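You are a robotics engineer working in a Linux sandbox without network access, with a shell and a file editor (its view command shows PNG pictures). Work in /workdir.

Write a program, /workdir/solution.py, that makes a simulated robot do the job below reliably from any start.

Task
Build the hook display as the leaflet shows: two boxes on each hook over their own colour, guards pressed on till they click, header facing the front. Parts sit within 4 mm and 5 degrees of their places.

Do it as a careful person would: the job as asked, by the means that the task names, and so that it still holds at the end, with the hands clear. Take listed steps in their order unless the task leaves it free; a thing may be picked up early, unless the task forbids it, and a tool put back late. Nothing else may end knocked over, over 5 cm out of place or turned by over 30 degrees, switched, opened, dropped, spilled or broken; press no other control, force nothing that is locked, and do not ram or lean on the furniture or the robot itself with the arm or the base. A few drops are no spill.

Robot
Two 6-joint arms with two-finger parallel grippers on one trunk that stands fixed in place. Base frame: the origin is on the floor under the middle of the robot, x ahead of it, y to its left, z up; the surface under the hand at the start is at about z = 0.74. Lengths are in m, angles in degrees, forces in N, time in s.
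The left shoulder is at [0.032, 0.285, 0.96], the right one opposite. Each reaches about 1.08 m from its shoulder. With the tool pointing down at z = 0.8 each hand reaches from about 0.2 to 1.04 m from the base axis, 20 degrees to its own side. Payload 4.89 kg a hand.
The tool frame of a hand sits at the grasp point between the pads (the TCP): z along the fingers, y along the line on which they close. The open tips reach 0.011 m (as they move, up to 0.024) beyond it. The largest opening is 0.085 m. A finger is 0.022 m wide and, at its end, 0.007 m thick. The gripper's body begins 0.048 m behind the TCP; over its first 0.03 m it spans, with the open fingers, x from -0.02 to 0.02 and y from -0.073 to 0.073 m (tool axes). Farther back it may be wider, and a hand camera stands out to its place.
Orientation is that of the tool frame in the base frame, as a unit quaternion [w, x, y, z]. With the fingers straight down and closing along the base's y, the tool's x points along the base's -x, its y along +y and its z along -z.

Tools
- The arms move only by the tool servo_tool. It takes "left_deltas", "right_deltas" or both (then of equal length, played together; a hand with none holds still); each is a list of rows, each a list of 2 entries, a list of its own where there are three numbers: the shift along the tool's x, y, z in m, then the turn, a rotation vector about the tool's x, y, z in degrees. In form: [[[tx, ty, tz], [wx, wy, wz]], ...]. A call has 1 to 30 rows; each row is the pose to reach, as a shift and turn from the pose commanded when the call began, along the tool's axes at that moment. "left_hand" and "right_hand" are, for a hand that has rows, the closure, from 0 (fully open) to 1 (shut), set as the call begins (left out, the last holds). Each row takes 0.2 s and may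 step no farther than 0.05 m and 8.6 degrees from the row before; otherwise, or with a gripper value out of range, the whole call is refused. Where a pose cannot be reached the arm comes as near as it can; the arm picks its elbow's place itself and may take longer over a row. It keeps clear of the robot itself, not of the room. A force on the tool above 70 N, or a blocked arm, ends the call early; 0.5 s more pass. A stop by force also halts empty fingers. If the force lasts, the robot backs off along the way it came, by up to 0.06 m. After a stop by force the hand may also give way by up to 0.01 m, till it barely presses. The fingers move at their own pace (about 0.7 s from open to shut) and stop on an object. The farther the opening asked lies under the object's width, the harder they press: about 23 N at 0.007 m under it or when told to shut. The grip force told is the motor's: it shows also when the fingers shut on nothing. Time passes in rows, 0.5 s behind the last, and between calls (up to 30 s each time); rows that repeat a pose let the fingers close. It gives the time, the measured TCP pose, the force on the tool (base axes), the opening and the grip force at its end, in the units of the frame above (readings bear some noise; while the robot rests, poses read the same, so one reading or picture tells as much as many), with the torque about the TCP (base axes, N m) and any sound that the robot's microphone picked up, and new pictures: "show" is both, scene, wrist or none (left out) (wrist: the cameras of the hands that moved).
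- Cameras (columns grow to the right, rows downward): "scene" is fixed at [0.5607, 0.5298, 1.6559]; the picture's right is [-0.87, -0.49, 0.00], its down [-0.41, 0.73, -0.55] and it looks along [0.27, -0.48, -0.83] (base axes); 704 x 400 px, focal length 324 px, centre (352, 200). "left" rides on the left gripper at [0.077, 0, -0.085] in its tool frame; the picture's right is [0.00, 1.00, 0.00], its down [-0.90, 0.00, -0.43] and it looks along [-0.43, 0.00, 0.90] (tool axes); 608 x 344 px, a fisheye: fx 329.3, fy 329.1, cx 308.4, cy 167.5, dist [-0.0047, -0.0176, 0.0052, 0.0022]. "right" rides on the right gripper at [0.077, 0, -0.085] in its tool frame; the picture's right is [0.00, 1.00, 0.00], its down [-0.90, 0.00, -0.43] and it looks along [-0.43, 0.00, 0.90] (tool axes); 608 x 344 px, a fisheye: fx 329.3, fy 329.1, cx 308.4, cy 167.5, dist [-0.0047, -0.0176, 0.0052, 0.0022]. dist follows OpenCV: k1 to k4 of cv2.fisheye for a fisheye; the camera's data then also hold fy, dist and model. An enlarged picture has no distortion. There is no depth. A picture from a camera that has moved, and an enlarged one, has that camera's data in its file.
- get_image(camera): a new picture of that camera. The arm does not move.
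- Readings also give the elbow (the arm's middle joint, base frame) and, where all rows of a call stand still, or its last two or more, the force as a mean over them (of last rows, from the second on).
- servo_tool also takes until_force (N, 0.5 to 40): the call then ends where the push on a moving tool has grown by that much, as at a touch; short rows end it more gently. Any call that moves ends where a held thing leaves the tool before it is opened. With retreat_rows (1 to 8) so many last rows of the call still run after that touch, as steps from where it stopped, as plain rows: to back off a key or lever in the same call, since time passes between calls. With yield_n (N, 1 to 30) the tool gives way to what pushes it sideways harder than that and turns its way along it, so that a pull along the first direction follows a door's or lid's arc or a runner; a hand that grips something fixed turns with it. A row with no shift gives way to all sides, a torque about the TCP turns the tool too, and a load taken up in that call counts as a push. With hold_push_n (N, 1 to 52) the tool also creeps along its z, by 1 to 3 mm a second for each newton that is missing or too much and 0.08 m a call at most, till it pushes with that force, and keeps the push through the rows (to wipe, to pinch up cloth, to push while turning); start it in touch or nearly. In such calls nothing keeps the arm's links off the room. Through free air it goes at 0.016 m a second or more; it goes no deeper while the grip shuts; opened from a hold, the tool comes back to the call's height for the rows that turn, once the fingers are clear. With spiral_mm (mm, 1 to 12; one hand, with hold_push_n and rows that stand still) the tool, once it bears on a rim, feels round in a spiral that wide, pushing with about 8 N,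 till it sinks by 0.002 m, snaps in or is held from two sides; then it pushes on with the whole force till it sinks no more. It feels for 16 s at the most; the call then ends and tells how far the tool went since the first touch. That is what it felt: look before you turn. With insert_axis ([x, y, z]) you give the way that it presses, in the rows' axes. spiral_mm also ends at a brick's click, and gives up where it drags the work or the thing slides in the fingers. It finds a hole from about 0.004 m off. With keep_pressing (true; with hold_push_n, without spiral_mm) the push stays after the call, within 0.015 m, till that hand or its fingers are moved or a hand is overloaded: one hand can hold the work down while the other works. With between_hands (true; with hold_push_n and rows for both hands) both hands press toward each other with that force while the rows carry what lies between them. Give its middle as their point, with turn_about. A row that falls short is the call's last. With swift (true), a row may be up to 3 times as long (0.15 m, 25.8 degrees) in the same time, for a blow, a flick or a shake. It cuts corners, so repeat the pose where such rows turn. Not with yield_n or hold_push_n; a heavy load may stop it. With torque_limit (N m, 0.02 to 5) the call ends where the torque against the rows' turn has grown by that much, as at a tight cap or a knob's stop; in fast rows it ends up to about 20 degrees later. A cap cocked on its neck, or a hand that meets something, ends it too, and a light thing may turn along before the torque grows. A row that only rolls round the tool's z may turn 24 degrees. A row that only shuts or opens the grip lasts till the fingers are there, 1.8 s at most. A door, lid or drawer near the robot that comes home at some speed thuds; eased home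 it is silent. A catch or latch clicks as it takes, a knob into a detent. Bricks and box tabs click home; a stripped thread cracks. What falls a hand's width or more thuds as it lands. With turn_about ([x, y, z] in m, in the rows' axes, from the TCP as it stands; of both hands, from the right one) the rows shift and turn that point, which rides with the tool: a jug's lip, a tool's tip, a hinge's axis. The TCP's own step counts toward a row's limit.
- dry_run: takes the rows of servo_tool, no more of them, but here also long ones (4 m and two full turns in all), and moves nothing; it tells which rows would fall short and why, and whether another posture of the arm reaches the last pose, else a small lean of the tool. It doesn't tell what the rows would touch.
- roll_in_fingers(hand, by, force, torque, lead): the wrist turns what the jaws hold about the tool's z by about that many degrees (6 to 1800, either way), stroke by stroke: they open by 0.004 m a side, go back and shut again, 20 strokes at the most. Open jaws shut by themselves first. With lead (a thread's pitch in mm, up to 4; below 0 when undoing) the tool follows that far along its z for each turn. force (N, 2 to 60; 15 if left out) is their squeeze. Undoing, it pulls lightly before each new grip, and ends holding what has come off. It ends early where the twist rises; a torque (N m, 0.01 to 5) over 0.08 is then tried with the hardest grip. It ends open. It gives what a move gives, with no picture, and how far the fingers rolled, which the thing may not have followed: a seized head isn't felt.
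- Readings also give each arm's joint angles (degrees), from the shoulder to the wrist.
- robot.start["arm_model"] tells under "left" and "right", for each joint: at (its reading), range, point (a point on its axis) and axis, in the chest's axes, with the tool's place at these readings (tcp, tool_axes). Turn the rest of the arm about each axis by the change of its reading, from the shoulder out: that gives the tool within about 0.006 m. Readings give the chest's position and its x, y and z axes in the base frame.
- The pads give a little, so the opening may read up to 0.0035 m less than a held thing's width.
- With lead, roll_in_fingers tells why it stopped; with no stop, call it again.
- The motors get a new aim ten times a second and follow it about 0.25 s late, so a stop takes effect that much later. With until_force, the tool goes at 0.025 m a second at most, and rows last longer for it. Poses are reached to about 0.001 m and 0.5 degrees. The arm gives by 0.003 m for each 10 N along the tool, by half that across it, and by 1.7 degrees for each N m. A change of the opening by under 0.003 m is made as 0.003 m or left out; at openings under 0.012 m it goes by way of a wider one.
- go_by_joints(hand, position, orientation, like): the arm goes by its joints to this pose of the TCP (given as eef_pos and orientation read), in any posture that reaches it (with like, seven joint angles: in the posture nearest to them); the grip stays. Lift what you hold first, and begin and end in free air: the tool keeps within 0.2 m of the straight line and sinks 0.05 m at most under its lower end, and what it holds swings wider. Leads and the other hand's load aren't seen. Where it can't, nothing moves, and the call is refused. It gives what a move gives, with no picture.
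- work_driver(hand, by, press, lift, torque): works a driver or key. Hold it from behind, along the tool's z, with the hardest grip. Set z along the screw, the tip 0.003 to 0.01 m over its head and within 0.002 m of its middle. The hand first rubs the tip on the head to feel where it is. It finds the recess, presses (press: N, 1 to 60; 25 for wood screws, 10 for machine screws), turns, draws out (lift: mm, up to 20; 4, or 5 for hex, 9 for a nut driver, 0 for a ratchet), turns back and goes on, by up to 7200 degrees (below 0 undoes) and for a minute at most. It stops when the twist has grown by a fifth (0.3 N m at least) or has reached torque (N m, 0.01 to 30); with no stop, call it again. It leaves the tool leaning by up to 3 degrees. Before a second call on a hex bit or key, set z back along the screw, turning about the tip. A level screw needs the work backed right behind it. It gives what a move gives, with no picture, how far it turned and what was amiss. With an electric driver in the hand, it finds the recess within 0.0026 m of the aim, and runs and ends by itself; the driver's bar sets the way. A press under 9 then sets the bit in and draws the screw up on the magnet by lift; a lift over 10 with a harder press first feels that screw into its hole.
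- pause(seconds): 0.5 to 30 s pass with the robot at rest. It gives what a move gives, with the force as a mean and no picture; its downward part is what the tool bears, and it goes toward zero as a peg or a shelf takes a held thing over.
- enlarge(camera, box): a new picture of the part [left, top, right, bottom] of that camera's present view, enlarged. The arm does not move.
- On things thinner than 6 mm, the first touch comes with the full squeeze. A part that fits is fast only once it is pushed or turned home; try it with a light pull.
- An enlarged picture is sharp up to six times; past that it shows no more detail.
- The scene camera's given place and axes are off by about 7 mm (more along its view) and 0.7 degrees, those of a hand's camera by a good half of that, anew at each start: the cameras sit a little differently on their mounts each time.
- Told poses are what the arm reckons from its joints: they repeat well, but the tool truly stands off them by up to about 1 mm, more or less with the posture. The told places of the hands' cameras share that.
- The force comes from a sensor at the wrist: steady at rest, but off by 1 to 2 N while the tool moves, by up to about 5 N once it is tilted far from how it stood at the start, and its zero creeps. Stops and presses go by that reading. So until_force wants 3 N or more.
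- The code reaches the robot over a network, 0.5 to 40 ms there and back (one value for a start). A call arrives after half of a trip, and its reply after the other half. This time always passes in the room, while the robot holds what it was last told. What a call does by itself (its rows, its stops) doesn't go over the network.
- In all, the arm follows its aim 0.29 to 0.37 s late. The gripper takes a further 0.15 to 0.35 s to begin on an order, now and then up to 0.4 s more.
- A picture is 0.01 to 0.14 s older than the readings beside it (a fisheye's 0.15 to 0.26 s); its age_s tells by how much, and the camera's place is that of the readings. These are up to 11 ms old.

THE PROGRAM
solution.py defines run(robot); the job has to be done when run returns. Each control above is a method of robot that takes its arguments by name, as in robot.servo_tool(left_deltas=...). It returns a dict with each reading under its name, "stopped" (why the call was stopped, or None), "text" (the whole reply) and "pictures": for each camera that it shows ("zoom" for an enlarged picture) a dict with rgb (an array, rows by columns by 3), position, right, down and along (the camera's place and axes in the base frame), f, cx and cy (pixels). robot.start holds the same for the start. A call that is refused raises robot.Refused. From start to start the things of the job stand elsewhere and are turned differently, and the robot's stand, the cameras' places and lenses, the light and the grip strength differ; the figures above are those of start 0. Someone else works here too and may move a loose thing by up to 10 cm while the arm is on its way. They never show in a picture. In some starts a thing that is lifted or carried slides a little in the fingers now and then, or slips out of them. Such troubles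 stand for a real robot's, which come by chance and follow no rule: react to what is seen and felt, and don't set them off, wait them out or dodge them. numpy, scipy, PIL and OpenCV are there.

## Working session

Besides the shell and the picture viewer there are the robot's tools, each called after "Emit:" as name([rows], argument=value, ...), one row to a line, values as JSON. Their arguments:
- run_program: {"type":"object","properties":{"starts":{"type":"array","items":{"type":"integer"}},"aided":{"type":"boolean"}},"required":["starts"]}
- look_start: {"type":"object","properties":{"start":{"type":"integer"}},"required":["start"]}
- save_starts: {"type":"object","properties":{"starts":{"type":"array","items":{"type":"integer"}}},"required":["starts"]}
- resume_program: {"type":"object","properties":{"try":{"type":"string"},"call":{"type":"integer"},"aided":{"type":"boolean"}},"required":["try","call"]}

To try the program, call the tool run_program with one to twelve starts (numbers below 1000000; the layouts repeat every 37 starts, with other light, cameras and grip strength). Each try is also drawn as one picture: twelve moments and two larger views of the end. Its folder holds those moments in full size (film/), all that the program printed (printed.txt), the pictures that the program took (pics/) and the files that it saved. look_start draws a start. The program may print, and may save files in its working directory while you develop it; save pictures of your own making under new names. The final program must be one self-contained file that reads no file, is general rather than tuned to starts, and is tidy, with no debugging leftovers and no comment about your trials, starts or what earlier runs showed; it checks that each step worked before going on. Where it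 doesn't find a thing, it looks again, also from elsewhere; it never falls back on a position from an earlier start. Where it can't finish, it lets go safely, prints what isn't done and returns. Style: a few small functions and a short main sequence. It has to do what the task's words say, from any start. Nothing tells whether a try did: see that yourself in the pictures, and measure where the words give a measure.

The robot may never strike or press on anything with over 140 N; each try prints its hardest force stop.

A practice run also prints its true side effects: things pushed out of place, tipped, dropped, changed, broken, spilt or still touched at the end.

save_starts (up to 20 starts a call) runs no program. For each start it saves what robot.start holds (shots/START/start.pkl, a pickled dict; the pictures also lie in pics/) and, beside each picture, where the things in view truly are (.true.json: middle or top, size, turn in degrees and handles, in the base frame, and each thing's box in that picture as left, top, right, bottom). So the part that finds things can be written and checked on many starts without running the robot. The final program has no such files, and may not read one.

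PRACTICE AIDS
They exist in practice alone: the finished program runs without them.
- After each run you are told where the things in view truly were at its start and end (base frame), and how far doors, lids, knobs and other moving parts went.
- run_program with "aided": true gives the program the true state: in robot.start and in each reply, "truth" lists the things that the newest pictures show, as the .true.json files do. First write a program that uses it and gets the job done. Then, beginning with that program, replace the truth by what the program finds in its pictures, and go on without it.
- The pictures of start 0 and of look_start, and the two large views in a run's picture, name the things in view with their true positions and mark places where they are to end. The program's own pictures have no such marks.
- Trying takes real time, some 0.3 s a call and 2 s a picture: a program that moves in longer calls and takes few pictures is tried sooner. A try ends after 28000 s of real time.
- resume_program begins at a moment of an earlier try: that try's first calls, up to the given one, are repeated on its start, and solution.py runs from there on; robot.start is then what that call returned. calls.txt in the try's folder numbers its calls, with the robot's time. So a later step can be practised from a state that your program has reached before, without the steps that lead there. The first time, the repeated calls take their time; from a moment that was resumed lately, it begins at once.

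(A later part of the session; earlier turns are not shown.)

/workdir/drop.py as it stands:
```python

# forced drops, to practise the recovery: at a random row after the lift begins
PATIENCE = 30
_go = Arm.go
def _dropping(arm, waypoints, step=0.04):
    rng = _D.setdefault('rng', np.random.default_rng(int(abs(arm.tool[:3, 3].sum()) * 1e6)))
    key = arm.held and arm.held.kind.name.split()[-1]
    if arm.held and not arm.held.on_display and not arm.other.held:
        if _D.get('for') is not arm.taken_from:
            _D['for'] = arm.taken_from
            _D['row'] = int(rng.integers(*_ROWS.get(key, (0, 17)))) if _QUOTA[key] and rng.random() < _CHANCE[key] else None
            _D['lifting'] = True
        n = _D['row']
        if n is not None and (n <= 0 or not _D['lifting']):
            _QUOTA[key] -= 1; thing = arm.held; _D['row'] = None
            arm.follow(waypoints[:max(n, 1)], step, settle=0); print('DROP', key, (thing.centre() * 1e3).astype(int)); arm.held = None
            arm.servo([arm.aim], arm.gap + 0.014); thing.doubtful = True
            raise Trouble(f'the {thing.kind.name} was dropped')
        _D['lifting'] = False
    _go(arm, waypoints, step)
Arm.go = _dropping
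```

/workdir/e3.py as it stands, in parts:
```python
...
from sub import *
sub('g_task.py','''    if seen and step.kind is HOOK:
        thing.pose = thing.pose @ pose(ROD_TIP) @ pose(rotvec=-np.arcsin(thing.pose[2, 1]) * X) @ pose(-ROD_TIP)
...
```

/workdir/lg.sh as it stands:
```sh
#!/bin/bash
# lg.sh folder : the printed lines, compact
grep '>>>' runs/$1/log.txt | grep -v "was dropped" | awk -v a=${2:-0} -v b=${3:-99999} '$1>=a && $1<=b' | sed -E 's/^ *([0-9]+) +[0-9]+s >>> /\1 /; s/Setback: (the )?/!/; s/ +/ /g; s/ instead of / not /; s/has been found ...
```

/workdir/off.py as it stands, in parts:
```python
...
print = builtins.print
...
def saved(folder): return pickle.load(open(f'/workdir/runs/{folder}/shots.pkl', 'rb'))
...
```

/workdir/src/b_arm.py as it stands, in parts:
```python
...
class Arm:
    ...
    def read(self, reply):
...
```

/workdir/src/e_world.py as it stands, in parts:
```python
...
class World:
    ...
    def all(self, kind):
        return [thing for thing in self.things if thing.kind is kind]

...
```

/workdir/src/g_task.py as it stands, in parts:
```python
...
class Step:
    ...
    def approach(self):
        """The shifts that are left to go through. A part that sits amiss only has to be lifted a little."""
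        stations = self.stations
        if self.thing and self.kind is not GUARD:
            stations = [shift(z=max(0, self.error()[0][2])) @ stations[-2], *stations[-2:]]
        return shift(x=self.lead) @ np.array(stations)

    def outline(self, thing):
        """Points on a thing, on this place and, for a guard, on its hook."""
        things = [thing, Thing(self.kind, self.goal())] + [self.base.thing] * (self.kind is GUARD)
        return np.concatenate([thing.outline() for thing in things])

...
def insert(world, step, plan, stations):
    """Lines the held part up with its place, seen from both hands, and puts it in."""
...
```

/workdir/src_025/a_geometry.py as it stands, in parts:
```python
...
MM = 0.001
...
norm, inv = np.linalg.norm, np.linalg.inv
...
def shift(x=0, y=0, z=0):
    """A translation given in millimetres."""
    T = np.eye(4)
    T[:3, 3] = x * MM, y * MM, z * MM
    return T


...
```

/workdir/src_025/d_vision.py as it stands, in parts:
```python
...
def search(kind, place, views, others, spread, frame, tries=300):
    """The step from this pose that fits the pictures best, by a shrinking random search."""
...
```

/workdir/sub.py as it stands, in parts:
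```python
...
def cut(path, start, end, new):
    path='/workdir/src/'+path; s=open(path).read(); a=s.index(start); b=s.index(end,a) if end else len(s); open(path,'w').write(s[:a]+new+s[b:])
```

View /workdir/v/m.png

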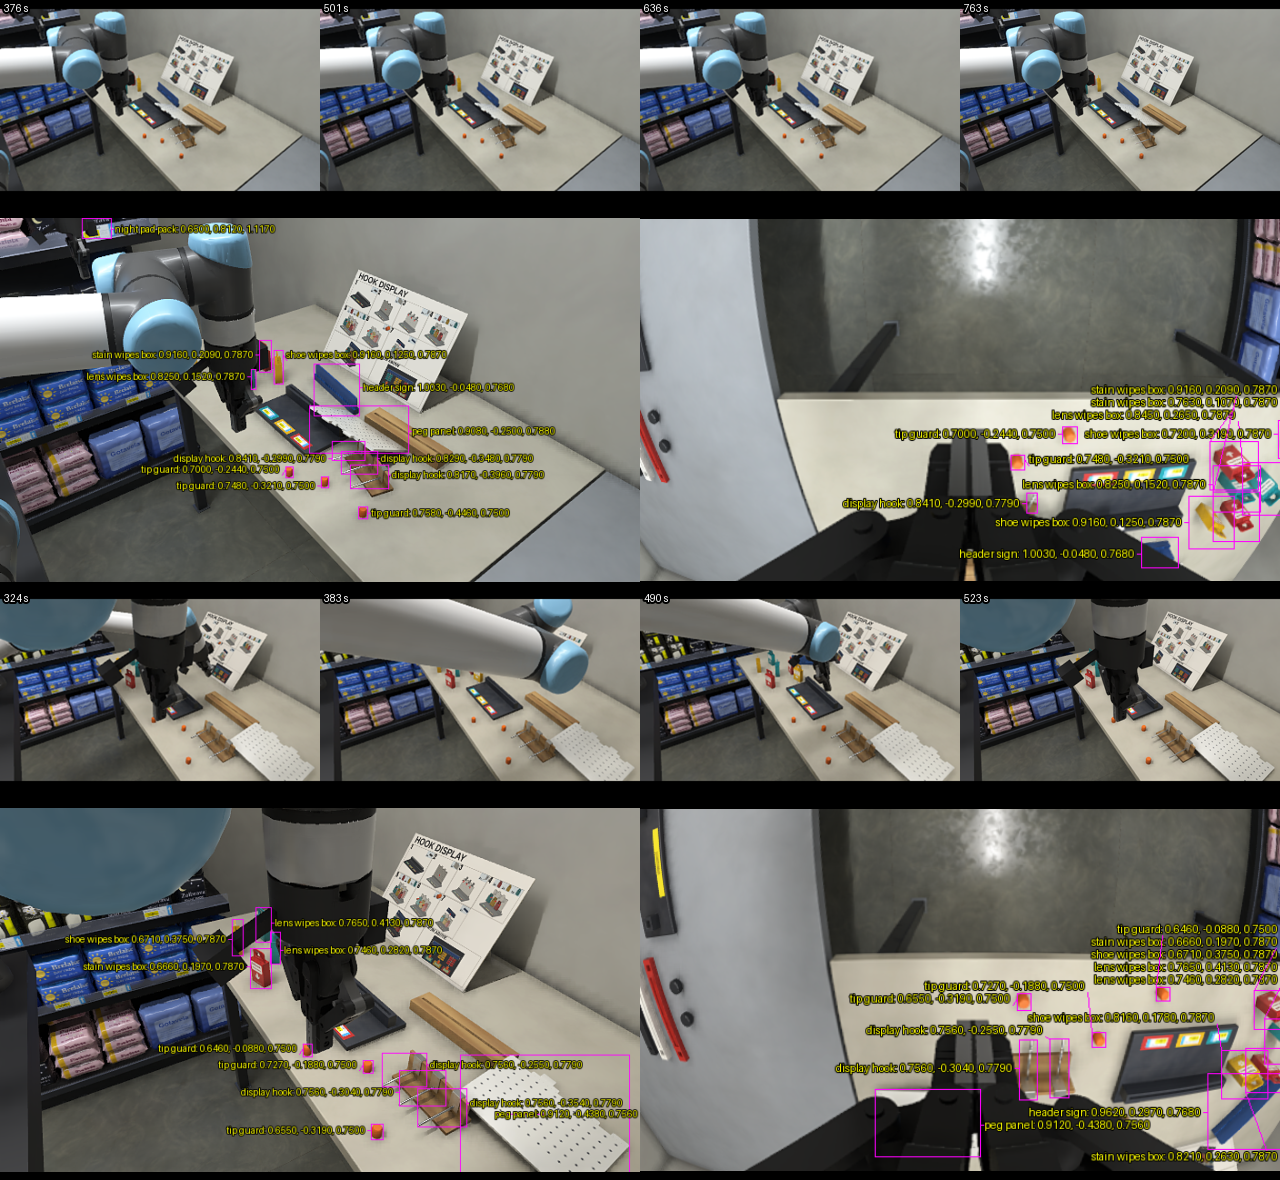

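```bash
cd /workdir && grep "panel" runs/028_start85/log.txt | awk '$1>46' | cut -c1-170 | head -12; cat > t.py <<'E'
exec(open('/workdir/off.py').read())
for F in ('028_start84','028_start85'):
    S=saved(F); print(F,[(s['no'],s['tag'][0]) for s in S['states']],[s['no'] for s in S['shots'] if s['no']>46][:24])
    seen=set()
    for s in S['shots']:
        for t in s['truth'] or []:
            if t['name'] in('peg panel','hook rest') and str(t) not in seen and s['no']>40: seen.add(str(t)); print('  ',s['no'],{k:v for k,v in t.items() if k in('name','centre','yaw','tilt')})
for f in sorted(glob.glob('/workdir/runs/02[245]*/log.txt'))[:8]:
    L=open(f).read().split('\n'); print([l[10:60] for l in L if 'gap 25' in l][:1],[l[13:70] for l in L if 'gap 4.' in l][:1])
E
python3 t.py 2>&1 | cut -c1-260 | head -40
```

```text
 47 121s >>> Setback: the panel was dropped.
 76 192s    near panel None
 76 192s    near panel None
 76 192s    find panel []
 86 229s    near panel None
 86 229s    find panel [([993, -105, 767], 'E [0.6 0.5 0.1] tilt 99', [-1.0, -0.0, -0.2])]
 86 229s >>> drag panel right [ -70 -370    0]
106 296s    near panel None
106 296s    find panel []
116 327s    near panel None
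116 327s    find panel []
116 327s >>> Setback: no part for the panel has been found that can be gripped.
028_start84 [(35, 'w'), (47, 'r'), (65, 'i'), (96, 'w'), (96, 'r'), (110, 'i'), (153, 'w'), (153, 'r'), (168, 'i'), (199, 'w')] [52, 54, 56, 60, 63, 65, 68, 70, 73, 75, 78, 80, 83, 85, 88, 90, 94, 96, 99, 101, 103, 106, 108, 110]
   52 {'name': 'peg panel', 'centre': [0.908, -0.25, 0.788], 'yaw': -86.0, 'tilt': 59}
   60 {'name': 'hook rest', 'centre': [0.856, -0.355, 0.768], 'yaw': -104.0, 'tilt': 0}
028_start85 [(35, 'w'), (47, 'r'), (66, 'i'), (86, 'w'), (116, 'w'), (116, 'r'), (132, 'i'), (172, 'w')] [52, 55, 57, 61, 64, 66, 69, 71, 74, 76, 79, 81, 84, 86, 95, 97, 99, 102, 104, 106, 109, 111, 114, 116]
   52 {'name': 'peg panel', 'centre': [0.993, -0.106, 0.767], 'yaw': -89.0, 'tilt': 99}
   61 {'name': 'hook rest', 'centre': [0.819, -0.298, 0.768], 'yaw': -100.0, 'tilt': 0}
   95 {'name': 'peg panel', 'centre': [0.912, -0.438, 0.756], 'yaw': -84.0, 'tilt': 90}
   102 {'name': 'hook rest', 'centre': [0.784, -0.304, 0.768], 'yaw': -90.0, 'tilt': 0}
['  gap 25.5 force [ 0.5 -0.5 -1.5]'] ['ap 4.5 force [-0.6 -0.2  0.3]']
['  gap 25.7 force [-1.2  1.  -2.8]'] ['ap 4.3 force [-0.3  0.8 -0.7]']
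['  gap 25.7 force [ 2.4 -2.  -2.4]'] ['ap 4.4 force [ 1.5 -1.9 -0.7]']
['  gap 25.5 force [ 0.4 -0.8 -2.9]'] ['ap 4.5 force [ 1.2 -0.7 -2.1]']
['  gap 25.7 force [ 3.1  2.7 -5.3]'] ['ap 4.3 force [ 1.5  1.5 -2.6]']
['  gap 25.6 force [ 2.5  1.9 -0.5]'] ['ap 4.4 force [1.4 0.6 0.2]']
['  gap 25.7 force [ 0.9 -1.  -2.9]'] ['ap 4.3 force [-0.2  0.4 -0.7]']
[] []
```

```bash
cd /workdir && awk '$1>=76 && $1<=101' runs/028_start81/log.txt | grep -v "refit foot\|refit .*box\|refit guard\|refit hook\|refit header" | cut -c1-165 | head -24
```

```text
 76 193s    near panel ([835, -50, 861], 'E [ 0.6 -0.   1. ] tilt 8')
 76 193s    refit panel [69, 71, 74, 76] q 0.92 ok [ 0. -0. -0.] [-0.  0. -0.] E [ 0.7 -0.   1. ] tilt 8
 76 193s CHECK panel [ 0.   0.5 15.5] 8.0 deg NOT DONE
 76 193s >>> amiss panel [ 0.   0.5 15.5] 8.0
 76 193s    lacking []
 76 193s PICK panel right grip 0 cost 0.9 [835.7 -50.  861. ]
 86 215s    gap 25.7 force [-0.3  1.3 -3.2]
 89 219s    refit panel [88, 89] q 0.96 ok [-0.3 -0.4  0.2] [ 0.  -0.1  0.1] E [0.8 0.5 0.9] tilt 8
 90 221s    stopped: row 6 (right hand): the force on the tool changed by as much as was asked; the comma
 90 221s      at [-0.  -1.7 17.7] [ 0.2  2.1 -2.2] [835.9 -51.4 783.7]
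 90 221s >>> The panel met resistance; lining it up again.
 94 224s    refit panel [93, 94] q 0.94 ok [ 0.2 -2.  -0.7] [-1.3 -0.3 -0.1] E [1.  0.1 0.8] tilt 2
 95 226s    stopped: row 5 (right hand): the force on the tool changed by as much as was asked; the comma
 95 226s      at [-0.  -0.8 16.7] [-0.2  1.3 -2.6] [836.  -50.6 782.7]
 95 226s >>> The panel met resistance; lining it up again.
 99 228s    refit panel [98, 99] q 0.95 ok [ 0.3 -3.  -0.9] [-2.4  0.   0.1] E [ 0.8 -0.5  0.7] tilt 2
100 230s    stopped: row 4 (right hand): the force on the tool changed by as much as was asked; the comma
100 230s      at [ 0.1 -2.3 17.7] [ 0.4  0.5 -0.3] [836.9 -51.5 783.7]
100 230s >>> The panel met resistance; lining it up again.
```

```bash
cd /workdir && cat > e1.py <<'E'
import sys; sys.path.insert(0,'/workdir')
from sub import *
cut('g_task.py','''        """The shifts that are left to go through.''','''    def outline(self, thing)''','''        """The shifts to go through. A part that sits amiss only has to be drawn straight out."""
        stations = [T for T in self.stations if not self.thing or norm(T[:2, 3]) < 2 * MM]
        return shift(x=self.lead) @ np.array(stations)

''')
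E
python3 e1.py; ./mk.sh "dA.py drop.py"; cat dA.py
```

```text
1969 solution.py
_QUOTA = {'hook': 1, 'box': 1, 'guard': 1, 'header': 1, 'panel': 0}; _CHANCE = {'hook': 0.6, 'box': 0.35, 'guard': 0.6, 'header': 1, 'panel': 1}
_ROWS = {'header': (1, 12), 'hook': (-3, 14)}
```

Emit:
run_program(starts=[86,87,88,89,90,91], aided=true)

```text
start 86: the program ran to its end; ended at 1863 s after 853 calls; force stops 0; side effects: none; picture: runs/029_start86/film.png
truly, at the start (base frame, m): peg panel middle [1.002, -0.33, 0.835], turned -87.0 degrees; header sign middle [0.978, -0.066, 0.768], turned -89.0 degrees; display hook middle [0.802, -0.304, 0.779], turned -87.0 degrees; lens wipes box middle [0.667, 0.182, 0.787], turned -73.0 degrees; lens wipes box middle [0.743, 0.242, 0.787], turned -58.0 degrees; display hook middle [0.804, -0.354, 0.779], turned -87.0 degrees; shoe wipes box middle [0.706, 0.372, 0.787], turned -54.0 degrees; shoe wipes box middle [0.945, 0.09, 0.787], turned 2.0 degrees; display hook middle [0.807, -0.404, 0.779], turned -87.0 degrees; stain wipes box middle [0.675, 0.06, 0.787], turned -104.0 degrees; stain wipes box middle [0.823, 0.292, 0.787], turned -57.0 degrees; tip guard middle [0.722, -0.208, 0.75], turned -113.0 degrees; tip guard middle [0.703, -0.32, 0.75], turned -97.0 degrees; tip guard middle [0.696, -0.42, 0.75], turned -125.0 degrees; display foot middle [0.795, -0.05, 0.763], turned -90.0 degrees; hook rest middle [0.832, -0.353, 0.768], turned -87.0 degrees
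truly, at the end (base frame, m): peg panel middle [0.834, -0.05, 0.845], turned -90.0 degrees; header sign middle [0.833, -0.051, 0.949], turned -90.0 degrees; display hook middle [0.795, -0.127, 0.895], turned -90.0 degrees; lens wipes box middle [0.806, 0.026, 0.847], turned -90.0 degrees; lens wipes box middle [0.784, 0.026, 0.847], turned -90.0 degrees; display hook middle [0.795, 0.026, 0.895], turned -90.0 degrees; shoe wipes box middle [0.782, -0.051, 0.847], turned -90.0 degrees; shoe wipes box middle [0.807, -0.051, 0.847], turned 90.0 degrees; display hook middle [0.795, -0.051, 0.895], turned -90.0 degrees; stain wipes box middle [0.806, -0.127, 0.847], turned -91.0 degrees; stain wipes box middle [0.784, -0.127, 0.847], turned -91.0 degrees; tip guard middle [0.751, 0.026, 0.883], turned -89.0 degrees; tip guard middle [0.751, -0.051, 0.883], turned -90.0 degrees; tip guard middle [0.751, -0.127, 0.883], turned -90.0 degrees
TRUE panel 1.1; hook 2.1; box -1 -0 -1 1 -1 1 1.8; guard 2.4; header 2.2
66 DROP hook [760 -38 912] | 67 !hook was dropped. | 115 set down hook | 170 set down hook | 225 DROP box [614  30 966] | 226 !yellow box was dropped. | 445 DROP header [ 831  -49 1002] | 446 !header was dropped. | 476 amiss front yellow box [-4.  -0.3  0.2] 0.3 | 476 amiss front teal box [-3.7  0.2  0.6] 0.5 | 476 amiss rear yellow box [-4.6 -0.1 -0.6] 2.1 | 501 !yellow box does not show in the f ... ['850 The display is built.'] | real 2599 s

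start 87: the program ran to its end; ended at 1976 s after 970 calls; force stops 0; side effects: none; picture: runs/029_start87/film.png
truly, at the start (base frame, m): peg panel middle [0.999, -0.323, 0.835], turned -101.0 degrees; header sign middle [0.99, 0.016, 0.768], turned -87.0 degrees; display hook middle [0.867, -0.307, 0.779], turned -102.0 degrees; lens wipes box middle [0.65, 0.172, 0.787], turned -93.0 degrees; lens wipes box middle [0.932, 0.252, 0.787], turned -72.0 degrees; display hook middle [0.857, -0.356, 0.779], turned -102.0 degrees; shoe wipes box middle [0.84, 0.314, 0.787], turned 85.0 degrees; shoe wipes box middle [0.92, 0.076, 0.787], turned 17.0 degrees; display hook middle [0.847, -0.405, 0.779], turned -102.0 degrees; stain wipes box middle [0.685, 0.024, 0.787], turned -95.0 degrees; stain wipes box middle [0.854, 0.096, 0.787], turned -126.0 degrees; tip guard middle [0.699, -0.26, 0.75], turned -125.0 degrees; tip guard middle [0.682, -0.319, 0.75], turned -117.0 degrees; tip guard middle [0.633, -0.423, 0.75], turned -94.0 degrees; hook rest middle [0.885, -0.361, 0.768], turned -102.0 degrees; panel holder middle [0.999, -0.323, 0.753], turned -101.0 degrees
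truly, at the end (base frame, m): peg panel middle [0.834, -0.1, 0.845], turned -90.0 degrees; header sign middle [0.833, -0.101, 0.949], turned -90.0 degrees; display hook middle [0.795, -0.024, 0.895], turned -90.0 degrees; lens wipes box middle [0.807, -0.024, 0.847], turned -89.0 degrees; lens wipes box middle [0.784, -0.024, 0.847], turned 91.0 degrees; display hook middle [0.795, -0.099, 0.896], turned -90.0 degrees; shoe wipes box middle [0.807, -0.099, 0.848], turned 90.0 degrees; shoe wipes box middle [0.783, -0.099, 0.847], turned 90.0 degrees; display hook middle [0.795, -0.176, 0.895], turned -90.0 degrees; stain wipes box middle [0.783, -0.176, 0.847], turned -90.0 degrees; stain wipes box middle [0.806, -0.176, 0.847], turned -90.0 degrees; tip guard middle [0.751, -0.176, 0.883], turned 89.0 degrees; tip guard middle [0.751, -0.024, 0.883], turned -90.0 degrees; tip guard middle [0.751, -0.099, 0.883], turned -89.0 degrees; night pad pack middle [0.6, 0.812, 1.117], turned 1.0 degrees
TRUE panel 1.1; hook 1.8; box -0 -0 -1 1 -0 -0 1.5; guard 2.4; header 2.2
103 DROP hook [ 847 -404  823] | 104 !hook was dropped. | 172 DROP box [703  56 901] | 173 !teal box was dropped. | 253 !red box is not where it was. | 300 set down red box | 337 !teal box slipped. | 364 amiss rear teal box [ 6.9 -0.3  0.9] 6.0 | 393 amiss rear teal box [ 4.1 -0.   0.7] 2.0 | 410 amiss rear teal box [ 3.5  0.  -0.7] 1.4 | 427 amiss rear teal box [ 4.4 -2.3  0.7] 3.4 | 510 !guard s ... ['967 The display is built.'] | real 2895 s

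start 88: the program ran to its end; ended at 1674 s after 812 calls; force stops 0; side effects: none; picture: runs/029_start88/film.png
truly, at the start (base frame, m): peg panel middle [1.031, -0.394, 0.835], turned -60.0 degrees; header sign middle [0.937, 0.242, 0.768], turned 101.0 degrees; display hook middle [0.828, -0.33, 0.779], turned -78.0 degrees; lens wipes box middle [0.704, 0.201, 0.787], turned -106.0 degrees; lens wipes box middle [0.81, 0.272, 0.787], turned -98.0 degrees; display hook middle [0.838, -0.379, 0.779], turned -78.0 degrees; shoe wipes box middle [0.809, 0.176, 0.787], turned -108.0 degrees; shoe wipes box middle [0.926, 0.1, 0.787], turned 3.0 degrees; display hook middle [0.848, -0.427, 0.779], turned -78.0 degrees; stain wipes box middle [0.72, 0.114, 0.787], turned -83.0 degrees; stain wipes box middle [0.863, 0.131, 0.787], turned -109.0 degrees; tip guard middle [0.766, -0.275, 0.75], turned -62.0 degrees; tip guard middle [0.697, -0.332, 0.75], turned -108.0 degrees; tip guard middle [0.698, -0.39, 0.75], turned -84.0 degrees
truly, at the end (base frame, m): peg panel middle [0.892, -0.101, 0.845], turned -86.0 degrees; header sign middle [0.891, -0.1, 0.949], turned -86.0 degrees; display hook middle [0.858, -0.18, 0.895], turned -86.0 degrees; lens wipes box middle [0.859, -0.028, 0.847], turned -86.0 degrees; lens wipes box middle [0.837, -0.029, 0.847], turned -86.0 degrees; display hook middle [0.847, -0.028, 0.895], turned -86.0 degrees; shoe wipes box middle [0.863, -0.102, 0.847], turned -86.0 degrees; shoe wipes box middle [0.841, -0.104, 0.847], turned 94.0 degrees; display hook middle [0.852, -0.103, 0.895], turned -86.0 degrees; stain wipes box middle [0.871, -0.179, 0.847], turned -86.0 degrees; stain wipes box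 middle [0.844, -0.181, 0.847], turned -86.0 degrees; tip guard middle [0.804, -0.032, 0.883], turned -92.0 degrees; tip guard middle [0.809, -0.106, 0.883], turned -85.0 degrees; tip guard middle [0.815, -0.183, 0.883], turned 98.0 degrees; night pad pack middle [0.65, 0.812, 1.117], turned 1.0 degrees
TRUE panel 1.1; hook 2.7; box -1 -2 0 1 0 -2 2.7; guard 2.5; header 2.3
66 DROP hook [ 825 -301  833] | 67 !hook was dropped. | 120 The hook over teal met resistance; lining it up again. | 158 set down hook | 192 DROP box [742  -1 879] | 193 !teal box was dropped. | 243 set down teal box | 403 DROP guard [ 702 -318  776] | 404 !guard was dropped. | 495 The guard over red met resistance; lining it up again. | 512 The guard over red met resistance; lining it up again. | ... ['809 The display is built.'] | real 2443 s

start 89: the program ran to its end; ended at 1506 s after 698 calls; force stops 0; side effects: none; picture: runs/029_start89/film.png
truly, at the start (base frame, m): peg panel middle [0.982, -0.343, 0.835], turned -80.0 degrees; header sign middle [0.908, 0.113, 0.768], turned 179.0 degrees; display hook middle [0.816, -0.295, 0.779], turned -102.0 degrees; lens wipes box middle [0.653, 0.232, 0.787], turned -51.0 degrees; lens wipes box middle [0.952, 0.238, 0.787], turned -74.0 degrees; display hook middle [0.806, -0.344, 0.779], turned -102.0 degrees; shoe wipes box middle [0.683, 0.336, 0.787], turned 41.0 degrees; shoe wipes box middle [0.968, 0.048, 0.787], turned 104.0 degrees; display hook middle [0.795, -0.393, 0.779], turned -102.0 degrees; stain wipes box middle [0.655, 0.094, 0.787], turned -96.0 degrees; stain wipes box middle [0.758, 0.282, 0.787], turned -53.0 degrees; tip guard middle [0.631, -0.165, 0.75], turned -106.0 degrees; tip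 guard middle [0.821, -0.241, 0.75], turned -94.0 degrees; tip guard middle [0.624, -0.343, 0.75], turned -90.0 degrees
truly, at the end (base frame, m): peg panel middle [0.834, -0.05, 0.845], turned -90.0 degrees; header sign middle [0.833, -0.05, 0.949], turned -90.0 degrees; display hook middle [0.795, 0.027, 0.895], turned -90.0 degrees; lens wipes box middle [0.806, 0.027, 0.847], turned -90.0 degrees; lens wipes box middle [0.782, 0.027, 0.847], turned -90.0 degrees; display hook middle [0.795, -0.05, 0.895], turned -90.0 degrees; shoe wipes box middle [0.806, -0.05, 0.847], turned 90.0 degrees; shoe wipes box middle [0.782, -0.05, 0.847], turned 90.0 degrees; display hook middle [0.795, -0.125, 0.895], turned -90.0 degrees; stain wipes box middle [0.807, -0.125, 0.847], turned -90.0 degrees; stain wipes box middle [0.784, -0.125, 0.847], turned -90.0 degrees; tip guard middle [0.751, -0.125, 0.883], turned -90.0 degrees; tip guard middle [0.751, 0.027, 0.883], turned -91.0 degrees; tip guard middle [0.751, -0.05, 0.883], turned -91.0 degrees
TRUE panel 1.1; hook 2.1; box -1 -1 -0 -1 -1 1 1.8; guard 2.4; header 2.0
64 DROP hook [ 816 -294  824] | 65 !hook was dropped. | 171 DROP box [800 126 872] | 172 !teal box was dropped. | 336 DROP guard [666 -96 807] | 337 !guard was dropped. | 387 set down guard | 401 !fingers shut at 0.0 mm instead of 18 mm. | 530 DROP header [908 109 788] | 531 !header was dropped. | 561 amiss rear red box [-3.4  0.1  0.2] 0.1 | 600 !right arm has no free way. | 600 set down header | ... ['695 The display is built.'] | real 2073 s

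start 90: the program ran to its end; ended at 1360 s after 686 calls; force stops 0; side effects: none; picture: runs/029_start90/film.png
truly, at the start (base frame, m): peg panel middle [1.066, -0.376, 0.835], turned -76.0 degrees; header sign middle [0.958, -0.204, 0.768], turned -96.0 degrees; display hook middle [0.831, -0.332, 0.779], turned -88.0 degrees; lens wipes box middle [0.83, 0.158, 0.787], turned -75.0 degrees; lens wipes box middle [0.945, 0.284, 0.787], turned 155.0 degrees; display hook middle [0.832, -0.382, 0.779], turned -88.0 degrees; shoe wipes box middle [0.778, 0.217, 0.787], turned -111.0 degrees; shoe wipes box middle [0.994, 0.075, 0.787], turned -74.0 degrees; display hook middle [0.834, -0.432, 0.779], turned -88.0 degrees; stain wipes box middle [0.784, 0.085, 0.787], turned 47.0 degrees; stain wipes box middle [0.921, 0.215, 0.787], turned -73.0 degrees; tip guard middle [0.704, -0.212, 0.75], turned -93.0 degrees; tip guard middle [0.717, -0.274, 0.75], turned -102.0 degrees; tip guard middle [0.708, -0.386, 0.75], turned -103.0 degrees
truly, at the end (base frame, m): peg panel middle [0.885, -0.1, 0.845], turned -91.0 degrees; header sign middle [0.884, -0.1, 0.949], turned -90.0 degrees; display hook middle [0.847, -0.023, 0.895], turned -91.0 degrees; lens wipes box middle [0.835, -0.023, 0.847], turned -90.0 degrees; lens wipes box middle [0.858, -0.024, 0.847], turned 90.0 degrees; display hook middle [0.846, -0.099, 0.895], turned -91.0 degrees; shoe wipes box middle [0.856, -0.099, 0.847], turned -91.0 degrees; shoe wipes box middle [0.834, -0.099, 0.847], turned -91.0 degrees; display hook middle [0.845, -0.175, 0.895], turned -91.0 degrees; stain wipes box middle [0.834, -0.175, 0.847], turned 89.0 degrees; stain wipes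 box middle [0.857, -0.175, 0.847], turned -91.0 degrees; tip guard middle [0.803, -0.023, 0.883], turned -91.0 degrees; tip guard middle [0.802, -0.099, 0.883], turned -90.0 degrees; tip guard middle [0.802, -0.175, 0.883], turned -91.0 degrees; night pad pack middle [0.65, 0.812, 1.117], turned 1.0 degrees
TRUE panel 1.3; hook 2.3; box -2 -3 -0 -0 -0 1 2.8; guard 2.4; header 2.1
65 DROP hook [ 830 -331  824] | 66 !hook was dropped. | 191 DROP box [754 196 816] | 192 !yellow box was dropped. | 332 DROP guard [ 745 -111  824] | 333 !guard was dropped. | 463 DROP header [ 958 -202  787] | 464 !header was dropped. | 492 amiss front red box [-5.5  0.3  0.5] 0.1 | 492 amiss front yellow box [-4.3  0.2  0.9] 0.4 | 492 amiss front teal box [-3.8 -0.1  1. ] 0.3 | 492 amiss rear re ... ['683 The display is built.'] | real 1924 s

start 91: the program ran to its end; ended at 911 s after 289 calls; force stops 0; side effects: hd hook2 on the floor; picture: runs/029_start91/film.png
truly, at the start (base frame, m): peg panel middle [1.022, -0.307, 0.835], turned -94.0 degrees; header sign middle [0.982, 0.309, 0.768], turned 103.0 degrees; display hook middle [0.894, -0.174, 0.779], turned -104.0 degrees; lens wipes box middle [0.791, 0.279, 0.787], turned 75.0 degrees; lens wipes box middle [0.828, 0.416, 0.787], turned -76.0 degrees; display hook middle [0.882, -0.223, 0.779], turned -104.0 degrees; shoe wipes box middle [0.718, 0.283, 0.787], turned -123.0 degrees; shoe wipes box middle [0.975, 0.162, 0.787], turned 28.0 degrees; display hook middle [0.87, -0.271, 0.779], turned -104.0 degrees; stain wipes box middle [0.88, 0.194, 0.787], turned -76.0 degrees; stain wipes box middle [0.905, 0.284, 0.787], turned -81.0 degrees; tip guard middle [0.783, -0.262, 0.75], turned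 -53.0 degrees; tip guard middle [0.775, -0.183, 0.75], turned -118.0 degrees; tip guard middle [0.698, -0.347, 0.75], turned -121.0 degrees
truly, at the end (base frame, m): peg panel middle [0.885, 0.0, 0.845], turned -90.0 degrees; header sign middle [0.982, 0.309, 0.768], turned 103.0 degrees; display hook middle [0.846, 0.0, 0.896], turned -90.0 degrees; lens wipes box middle [0.791, 0.279, 0.787], turned 75.0 degrees; lens wipes box middle [0.828, 0.416, 0.787], turned -76.0 degrees; display hook middle [0.846, 0.077, 0.896], turned -90.0 degrees; shoe wipes box middle [0.718, 0.283, 0.787], turned -123.0 degrees; shoe wipes box middle [0.975, 0.162, 0.787], turned 28.0 degrees; display hook middle [0.21, 0.432, 0.007], turned 41.0 degrees; stain wipes box middle [0.88, 0.194, 0.787], turned -76.0 degrees; stain wipes box middle [0.905, 0.284, 0.787], turned -81.0 degrees; tip guard middle [0.783, -0.262, 0.75], turned -53.0 degrees; tip guard middle [0.775, -0.183, 0.75], turned -118.0 degrees; tip guard middle [0.698, -0.347, 0.75], turned -121.0 degrees
TRUE panel 0.5; hook 76.0; box 23 23 118 47 47 47 280.6; guard 293.3; header 371.0
85 DROP hook [838 -87 973] | 86 !hook was dropped. | 145 Setback: no part for the hook over red has been found that can be grip | 190 Setback: no part for the hook over red has been found that can be grip | 236 Setback: no part for the hook over red has been found that can be grip | 282 Setback: no part for the hook over red has been found that can be grip | 286 Not done: hook over red, rear teal  ... ['286 Not done: hook over red, rear teal box, rear yellow box, rear red box,'] | real 1415 s
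```

```bash
cd /workdir; for s in 86 87 88 89 90; do echo -n "$s: "; ./lg.sh 029_start$s 0 9999 1900 | sed -E 's/\[ +/[/g' ; done
```

```text
86: 66 DROP hook [760 -38 912]|115 set down hook|170 set down hook|225 DROP box [614 30 966]|445 DROP header [831 -49 1002]|476 amiss front yellow box [-4. -0.3 0.2] 0.3|476 amiss front teal box [-3.7 0.2 0.6] 0.5|476 amiss rear yellow box [-4.6 -0.1 -0.6] 2.1|501 !yellow box does not show in the fingers.|501 set down yellow box|529 amiss front red box [-5.1 -0.1 -0.7] 0.5|529 amiss front yellow box [-4.1 -0.9 0.4] 0.6|529 amiss front teal box [-3.8 0.1 0.6] 0.5|529 amiss rear yellow box [-5.1 -0.8 -0.7] 2.0|551 !yellow box does not show in the fingers.|551 set down yellow box|582 amiss front red box [-5.2 -0. -0.7] 0.5|582 amiss front yellow box [-4.7 -1.4 0.7] 0.4|582 amiss front teal box [-3.9 0.1 0.7] 0.5|582 amiss rear yellow box [-6.7 -1.1 0.2] 1.7|670 !no part for the header -.|695 amiss front teal box [-5. 0.3 0.6] 0.4|695 amiss rear red box [0.3 -0.1 0.3] 4.5|720 !red box does not show in the fingers.|720 set down red box|751 amiss front red box [-2.3 -0.8 0. ] 4.0|751 amiss front teal box [-5.1 0.1 0.5] 0.4|811 !no part for the header -.|850 The display is built.|

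87: 103 DROP hook [847 -404 823]|172 DROP box [703 56 901]|253 !red box is not where it was.|300 set down red box|337 !teal box slipped out of the fingers.|364 amiss rear teal box [6.9 -0.3 0.9] 6.0|393 amiss rear teal box [4.1 -0. 0.7] 2.0|410 amiss rear teal box [3.5 0. -0.7] 1.4|427 amiss rear teal box [4.4 -2.3 0.7] 3.4|510 !guard slipped out of the fingers.|560 set down guard|656 DROP header [928 -29 874]|695 handover|718 !right arm has no free way.|718 set down header|719 Could not set the header down there: the right arm has no free way.|719 set down header|720 Could not set the header down there: the right arm has no free way.|720 set down header|721 Could not set the header down there: the right arm has no free way.|721 set down header|722 Could not set the header down there: the right arm has no free way.|722 set down header|723 Could not set the header down there: the right arm has no free way.|755 amiss front red box [-6. 0.3 0.3] 0.2|755 amiss front yellow box [-8.2 1. -0.3] 0.4|755 amiss front teal box [-8.9 -0.1 0.5] 0.2|755 amiss rear red box [-6.5 0.2 0.3] 0.7|755 amiss rear yellow box [-7.3 1.1 -0.8] 2.0|857 handover|903 amiss rear yellow box [-3.3 0.9 0.2] 0.4|933 amiss front yellow box [-3.5 1.4 -0.6] 0.4|967 The display is built.|

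88: 66 DROP hook [825 -301 833]|120 The hook over teal met resistance.|158 set down hook|192 DROP box [742 -1 879]|243 set down teal box|403 DROP guard [702 -318 776]|495 The guard over red met resistance.|512 The guard over red met resistance.|528 The guard over red met resistance.|539 !guard slipped out of the fingers.|569 amiss front yellow box [-10.6 -0. 0.5] 0.9|569 amiss rear red box [-3.7 -1. -0.3] 0.4|569 amiss rear yellow box [-12.6 0.2 0.6] 0.5|668 set down header|669 DROP header [937 242 817]|719 set down header|745 amiss header [6.3 0.4 -2.3] 1.2|775 amiss rear red box [-3.8 -1. -0.5] 0.2|809 The display is built.|

89: 64 DROP hook [816 -294 824]|171 DROP box [800 126 872]|336 DROP guard [666 -96 807]|387 set down guard|401 !fingers shut at 0.0 mm not 18 mm.|530 DROP header [908 109 788]|561 amiss rear red box [-3.4 0.1 0.2] 0.1|600 !right arm has no free way.|600 set down header|631 amiss front red box [-4.1 -0. 0.3] 0.1|695 The display is built.|

90: 65 DROP hook [830 -331 824]|191 DROP box [754 196 816]|332 DROP guard [745 -111 824]|463 DROP header [958 -202 787]|492 amiss front red box [-5.5 0.3 0.5] 0.1|492 amiss front yellow box [-4.3 0.2 0.9] 0.4|492 amiss front teal box [-3.8 -0.1 1. ] 0.3|492 amiss rear red box [-6.3 0.1 0.3] 0.6|492 amiss rear yellow box [-6.2 -0.3 0.1] 2.8|492 amiss rear teal box [-5.4 -0.1 0.7] 0.8|528 !yellow box does not show in the fingers.|528 set down yellow box|557 amiss front red box [-19.1 0.2 -0.2] 0.3|557 amiss front yellow box [1.2 -1. 0. ] 6.2|557 amiss front teal box [-19.1 -0.2 0.6] 0.3|557 amiss rear red box [-21.4 0. -0.1] 0.3|557 amiss rear yellow box gone|557 amiss rear yellow box [-43.6 0.1 0.2] 0.4|683 The display is built.|
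```

```bash
cd /workdir && f() { awk -v a=$2 -v b=$3 '$1>=a && $1<=b' runs/029_start$1/log.txt | grep -v "${4:-XXX}" | sed -E 's/ +/ /g; s/\[ /[/g; s/ \]/]/g; s/the force on the tool changed.*/force/' | cut -c1-135; }; echo 90; f 90 493 540 "refit panel" | head -32; echo 86; f 86 477 503 "refit panel" | head -12
```

```text
90
498 1055s find header [([965, -202, 767], 'E [-0.3 1.3 -0.] tilt 0', [-0.0, 0.0, 1.0])]
498 1055s print evidence -0.110
498 1055s lacking []
498 1055s PICK teal box right grip 30 cost 4.0 [853.5 -22.4 847.2]
507 1073s gap 43.6 force [-0.3 0. -1.]
510 1078s refit teal box [509, 510] q 0.74 ok [1. -0.7 0.2] [-0.6 -0.7 0.9] E [1. 0.9 0.2] tilt 2
512 1080s open right [863.1 -22. 802.1] [-0.4 -0.3 -0.8]
516 1084s refit teal box [515, 516] q 0.93 ok [-2. -1.2 -1.6] [-1. -0.2 0.3] E [0.6 1.2 0.4] tilt 2
516 1084s CHECK rear teal box [0.4 -0.9 0.5] 0.8 deg done
516 1084s PICK yellow box right grip 30 cost 4.0 [852. -98.2 847.2]
525 1096s gap 43.2 force [-0.6 -0.4 -0.9]
528 1099s refit yellow box [527, 528] q 0.58 FAILED [0. 0. 0.] [-0. 0. 0.] E [12.6 -0.2 1.2] tilt 2
528 1099s refit yellow box [527, 528] q 0.57 FAILED [0. 0. 0.] [-0. 0. 0.] E [12.6 -0.2 1.2] tilt 2
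528 1099s refit yellow box [527, 528] q 0.58 FAILED [0. 0. 0.] [-0. 0. 0.] E [12.6 -0.2 1.2] tilt 2
528 1099s >>> Setback: the yellow box does not show in the fingers.
528 1099s RECOVER
528 1099s >>> set down yellow box
529 1101s open right [851.3 -99.5 801.5] [-0.6 -0.3 0.]
86
488 1092s find header []
488 1092s lacking ['header']
488 1092s PICK yellow box right grip 30 cost 3.8 [803.2 -49.5 846.7]
497 1108s gap 43.2 force [-0.3 0. 1.3]
501 1116s refit yellow box [500, 501] q 0.15 FAILED [0. 0. 0.] [-0. 0. 0.] E [-1.1 1. -0.4] tilt 2
501 1116s refit yellow box [500, 501] q 0.61 FAILED [0. 0. 0.] [-0. 0. 0.] E [-1.1 1. -0.4] tilt 2
501 1116s refit yellow box [500, 501] q 0.15 FAILED [0. 0. 0.] [-0. 0. 0.] E [-1.1 1. -0.4] tilt 2
501 1116s >>> Setback: the yellow box does not show in the fingers.
501 1116s RECOVER
501 1116s >>> set down yellow box
502 1118s open right [803.1 -49.9 800.4] [-0.1 0. 2.2]
```

```bash
cd /workdir && f() { awk -v a=$2 -v b=$3 '$1>=a && $1<=b' runs/029_start$1/log.txt | grep -v "${4:-XXX}" | sed -E 's/ +/ /g; s/\[ /[/g; s/ \]/]/g; s/the force on the tool changed.*/force/' | cut -c1-135; }; echo 88; f 88 470 539 "refit panel" | head -40
```

```text
88
472 1041s refit guard [472] q 0.90 ok [2.3 -1.2 -0.] [0.1 0. 0.] E [-0.8 -0.3 -0.] tilt 0
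478 1050s gap 17.5 force [1.3 -0.7 0.]
483 1059s refit guard [482, 483] q 0.54 ok [0.1 0.2 -1.1] [-0. 0.7 0.1] E [-1.1 -0.7 -2.6] tilt 92
484 1061s at [-0.5 -0.5 -0.2] [1.1 -3.5 -0.1] [785.4 -174.3 883.]
488 1070s backstop left 110 [-0.6 -0.8 -2.1]
489 1072s at [-8. 1.5 1.1] [-21.8 -4.4 1.7] [811. -172.4 885.]
490 1072s at [-8.5 0.3 0.7] [-21.8 -5. 1.5] [813.4 -173.6 884.7]
491 1073s at [-8.3 1. 1.1] [-22.3 -3.2 -0.1] [816.6 -173. 885.1]
492 1074s at [-0.1 0.9 -0.6] [0.6 -2.6 -0.1] [827.9 -173. 883.5]
493 1076s at [-0.2 0.1 0.3] [1.6 -4.1 -0.4] [785.8 -173.8 883.4]
493 1076s open left None [3.2 -0.2 0.3]
495 1080s >>> The guard over red met resistance; lining it up again.
496 1081s at [-0.2 0.1 0.3] [1.5 -4.1 -0.4] [785.8 -173.8 883.4]
500 1087s refit guard [499, 500] q 0.46 ok [0.7 3. 0.7] [0.2 -0.4 -0.1] E [7.6 0.3 -1.] tilt 100
501 1088s at [-0.5 -0.1 0.3] [1.2 -3.4 -0.5] [791.6 -178. 883.8]
505 1098s backstop left 110 [-1. -0.6 -1.6]
506 1100s at [-2.1 0.4 0.] [-5.7 -4.9 -0.8] [823.1 -176.3 884.2]
507 1100s at [-4.5 0.2 0.3] [-12.6 -5.5 0.2] [823.7 -176.4 884.6]
508 1101s at [-6.6 0.1 0.2] [-18.2 -6. 0.4] [824.5 -176.4 884.5]
509 1102s at [-7.6 0.1 0.4] [-20.9 -7.3 0.5] [826.5 -176.3 884.8]
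510 1104s at [0.1 0.2 -0.1] [1.8 -3.2 -0.6] [792.3 -177.6 883.5]
510 1104s open left None [0.5 0.2 -1.4]
512 1108s >>> The guard over red met resistance; lining it up again.
513 1108s at [0.2 0.2 -0.] [1.8 -2.9 -0.5] [792.4 -177.6 883.5]
517 1114s refit guard [516, 517] q 0.40 FAILED [0. 0. 0.] [-0. -0. 0.] E [8.5 1.1 -0.7] tilt 99
517 1114s refit guard [516, 517] q 0.50 ok [-8.6 -1.5 1.] [1.2 -9.6 -18.2] E [-0.1 -0.4 0.3] tilt 99
518 1116s at [0.1 -0.1 -0.] [1.4 -2.5 0.3] [794.8 -178. 884.9]
522 1125s backstop left 110 [-0.8 0.2 -1.8]
523 1127s at [-3.2 -0. -0.2] [-10.2 -5.2 0.4] [824.4 -176.4 885.2]
524 1128s at [-5. -0.4 0.] [-15.5 -5. 1.1] [825.7 -176.7 885.5]
525 1128s at [0.3 0.1 -0.6] [1.6 -2.3 -0.7] [834. -176. 884.9]
526 1131s at [0.3 -0.1 0.4] [2.2 -2.7 -0.3] [795. -178. 885.2]
526 1131s open left None [-0.7 0.2 -2.]
528 1134s >>> The guard over red met resistance; lining it up again.
529 1135s at [0.3 -0. 0.2] [1.8 -2.8 -0.2] [795. -177.9 885.]
533 1141s refit guard [532, 533] q 0.51 ok [-5.2 3.4 -1.] [0. 0.1 -0.7] E [-1.9 -2.7 0.7] tilt 104
534 1142s at [-0.2 0. -0.1] [1.7 -2.2 -0.5] [796.9 -180.3 883.2]
538 1151s backstop left 102 [-1. 0.5 -1.4]
539 1153s heard: thud
539 1153s >>> Setback: the guard slipped out of the fingers.
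```

```bash
cd /workdir && cat > t.py <<'E'
import glob,re,numpy as np
np.set_printoptions(precision=1,suppress=True,linewidth=180)
R=[];miss=0
for f in sorted(glob.glob('runs/019*/log.txt')+glob.glob('runs/02[2-9]*/log.txt')):
    cur=None;P=None
    for l in open(f):
        m=re.search(r'PICK (.*?) (left|right) grip (\d+)',l)
        if m: cur=[m[1],int(m[3])] if m[1]=='guard' else None; continue
        m=re.search(r'refit panel .* E \[(.*?)\]',l)
        if m: P=np.array(m[1].split(),float)
        if 'Setback' in l or 'set down' in l: cur=None
        if 'guard over' in l and 'resistance' in l: print(f[5:16],l[:5],end=' ')
        if cur:
            m=re.search(r'refit guard \[(\d+), \d+\] q (\S+) ok \[(.*?)\] \[(.*?)\] E \[(.*?)\]',l)
            if m: d=np.array(m[3].split(),float); E=np.array(m[5].split(),float); R.append((f[5:16],m[1],cur[1],float(m[2]),d,E,P)); cur=None
print(); d,E,P=(np.array([r[k] for r in R]) for k in (4,5,6)); print(len(R))
for n,x in (('delta',d),('after',E),('before',E-d),('panel',P),('after-panel',E-P),('before-panel',E-d-P)): print(n,np.median(x,0),x.std(0).round(2),np.abs(x-np.median(x,0)).max(0))
for i in np.argsort(-np.linalg.norm((E-P-np.median(E-P,0))[:,1:],axis=1))[:8]: print(R[i])
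E
python3 t.py | sed 's/array//g'
```

```text
029_start88 495 1 029_start88 512 1 029_start88 528 1 
83
delta [0.1 0.  0.3] [0.7 0.8 0.6] [1.9 2.8 1.5]
after [0.  0.  0.3] [0.7 0.9 0.6] [2.  2.9 2.9]
before [-0.1  0.   0.1] [0.6 0.9 0.6] [2.  3.3 1.6]
panel [-0.2  0.4  1.2] [0.7 0.7 0.2] [1.8 2.  0.4]
after-panel [ 0.1 -0.3 -0.8] [0.5 0.8 0.6] [1.9 2.7 3. ]
before-panel [ 0.  -0.3 -1.1] [0.8 0.8 0.6] [2.  2.7 1.6]
('029_start88', '482', 0, 0.54, ([ 0.1,  0.2, -1.1]), ([-1.1, -0.7, -2.6]), ([-1.4,  1.8,  1.2]))
('019_start45', '850', 0, 0.62, ([-0.2, -2.6,  0.6]), ([-0.1, -0.9, -0.6]), ([1.2, 2.1, 1. ]))
('019_start38', '306', 0, 0.5, ([-0.5, -2.1,  0.8]), ([-0.5, -0.9,  0.3]), ([0.9, 1.8, 0.9]))
('019_start41', '454', 2, 0.6, ([ 1.1,  2.8, -0.3]), ([1.1, 2.9, 0.3]), ([1.6, 0.9, 1.3]))
('025_start76', '344', 0, 0.35, ([ 0.4, -0.4,  0.1]), ([-0.1, -1.7, -1.2]), ([-0.9,  0.2,  0.9]))
('019_start43', '317', 0, 0.56, ([ 0.5, -1.8, -0.9]), ([ 0.9, -1.6, -0.9]), ([0.9, 0.1, 1.4]))
('022_start47', '239', 0, 0.48, ([ 0.7, -0.6, -0.4]), ([ 0.5, -1.3, -0.2]), ([-0.2,  0.8,  1.2]))
('022_start38', '238', 0, 0.52, ([-0.3, -1.6,  0.2]), ([-0.2, -1.4, -0.8]), ([-0.5, -0.8,  1.2]))
```

```bash
cd /workdir && cat > t.py <<'E'
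import glob,re,numpy as np
out=[]
for f in sorted(glob.glob('runs/02[2-9]*/log.txt')):
    seq=None
    for l in open(f):
        if 'backstop' in l: seq=[]
        elif seq is not None:
            m=re.search(r' at \[(.*?)\] \[(.*?)\]',l)
            if 'heard' in l: seq.append('*')
            if m: seq.append('%.0f/%.0f'%(33+3*len([s for s in seq if s!='*'])+float(m[1].split()[0]),-float(m[2].split()[0])))
            if ' open ' in l or 'Setback' in l: out.append(' '.join(seq)); seq=None
import collections
print(len(out)); print(sorted(collections.Counter(o.replace('* ','*') for o in out).items(),key=lambda x:(len(x[0]),x[0])).__repr__().replace("'",'').replace(', 1)',')'))
E
python3 t.py
```

```text
67
[(*), (*26/22), (*27/13), (*27/14), (*27/15, 3), (*27/16, 4), (*27/17, 2), (*27/18, 2), (*27/19, 3), (*27/20, 2), (*27/21, 3), (*27/22), (*28/14, 4), (*28/15, 2), (*28/16), (*28/17), (*28/18, 5), (*28/19, 2), (*28/21, 2), (33/0 *34/7), (32/4 *33/10), (33/-0 *34/7), (33/-1 *34/5), (33/-2 *33/5), (34/-0 *34/8), (25/28 *29/25), (33/1 33/9 *33/16), (32/1 33/10 *33/19), (32/3 33/12 *33/20), (33/-0 33/6 *34/14), (33/-0 33/9 *34/16), (33/-1 33/8 *33/16), (33/-1 33/8 *34/14), (33/-2 33/6 *33/13), (33/-2 33/6 *34/13), (33/-2 34/7 *34/14), (33/4 32/13 *33/20), (34/-0 33/8 *33/15), (34/-2 33/5 *33/12), (34/3 33/11 *33/20), (33/-0 32/12 *33/19), (33/-0 36/0 36/9 *36/14), (30/10 31/16 39/-2 42/-2), (31/6 32/13 32/18 34/21 45/-2), (25/22 28/22 31/22 42/-1 45/-2)]
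```

```bash
cd /workdir && cat > t.py <<'E'
exec(open('/workdir/off.py').read())
def hist(F,a,b):
    last={}; S=saved(F)
    for s in S['shots']:
        if a<=s['no']<=b:
            B=[t for t in s['truth'] or [] if t['name'].endswith(' box')]
            cur={}
            for t in B: cur.setdefault(t['name'][:2],[]).append(round(t['centre'][0]*1e3))
            cur={k:sorted(v) for k,v in cur.items()}
            ch={k:v for k,v in cur.items() if not all(any(abs(x-y)<=1 for y in last.get(k,[])) for x in v)}
            P=[(round(t['centre'][0]*1e3),t['tilt']) for t in s['truth'] or [] if t['name']=='peg panel']
            if ch: print(s['no'],ch,P,end=' | '); last.update(ch)
    print()
hist('029_start90',320,560); hist('029_start87',600,760); hist('029_start88',400,570)
E
python3 t.py | sed "s/'//g"; awk '$1>=516 && $1<=531 {printf "%s %s %s | ", $1, $2, substr($4,1,3)}' runs/029_start90/calls.txt;  awk '$1>=340 && $1<=463' runs/029_start90/log.txt | grep "PICK\|backstop\| at \[" | sed -E 's/ +/ /g; s/\[ /[/g' | cut -c1-70 | tr '\n' '|'
```

```text
320 {le: [834, 857], sh: [835, 858], st: [834, 859]} [(884, 1)] | 399 {sh: [833, 856], st: [830, 854]} [(885, 1)] | 425 {le: [832, 855]} [(885, 1)] | 451 {sh: [830, 854], st: [828, 852]} [(885, 1)] | 509 {le: [824, 854], sh: [824, 848], st: [822, 846]} [(885, 1)] | 515 {le: [818, 859], sh: [817, 841], st: [815, 839]} [(885, 1)] | 519 {le: [816, 858], sh: [815, 839], st: [814, 837]} [(885, 1)] | 
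604 {le: [782, 810], sh: [783, 807], st: [784, 808]} [(834, 1)] | 644 {le: [780, 808], sh: [780, 806], st: [782, 806]} [(834, 1)] | 731 {le: [774, 803], sh: [775, 801], st: [777, 801]} [(834, 1)] | 
410 {le: [835, 857], sh: [833, 858], st: [833, 857]} [(884, 1)] | 468 {st: [827, 849]} [(884, 1)] | 499 {sh: [831, 855], st: [832, 854]} [(888, 1)] | 516 {sh: [831, 853], st: [834, 857]} [(889, 1)] | 532 {le: [837, 859], st: [844, 867]} [(891, 1)] | 
516 1083.8 enl | 517 1086.1 ser | 518 1087.4 ser | 519 1087.4 enl | 520 1089.0 ser | 521 1090.2 ser | 522 1092.9 ser | 523 1093.9 ser | 524 1095.2 ser | 525 1096.5 ser | 526 1098.8 ser | 527 1098.8 enl | 528 1098.9 enl | 529 1100.6 ser | 530 1101.9 ser | 531 1103.9 ser | 373 798s PICK guard left grip 8 cost 2.3 [724.7 40.2 748.9]|388 832s at [-0.1 -0.5 0.4] [-0.2 -0.9 0.1] [787.3 -23.5 883. ]|392 842s backstop right 43 [-1. 0.5 -0.7]|393 844s at [-8.4 0.6 1.7] [-27.6 5.7 6.1] [812. -22.4 885. ]|394 844s at [-6.8 0.3 1. ] [-24.9 5.2 5.8] [816.7 -22.7 884.4]|400 851s PICK guard right grip 0 cost 1.6 [717.1 -273.2 750. ]|415 882s at [-0.2 -0.3 -0.5] [-0.4 0.3 -2.2] [787.7 -98.2 882.2]|419 891s backstop left 20 [0. -1.2 0.7]|420 893s at [-5.6 0.4 0.5] [-15. 0.8 -1.3] [815.3 -97.9 884.1]|426 900s PICK guard right grip 0 cost 1.3 [707.5 -384.9 750. ]|441 926s at [1. -0.5 -0.4] [-0.1 0.8 -2.1] [788.3 -174.8 882.4]|445 936s backstop left 110 [-0.4 -1.8 0.6]|446 938s at [-5.6 0.4 1. ] [-18.4 0.1 0.1] [814.7 -174. 884.7]|452 944s PICK header right grip 42 cost 1.2 [958.6 -202.4 768. ]|
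```

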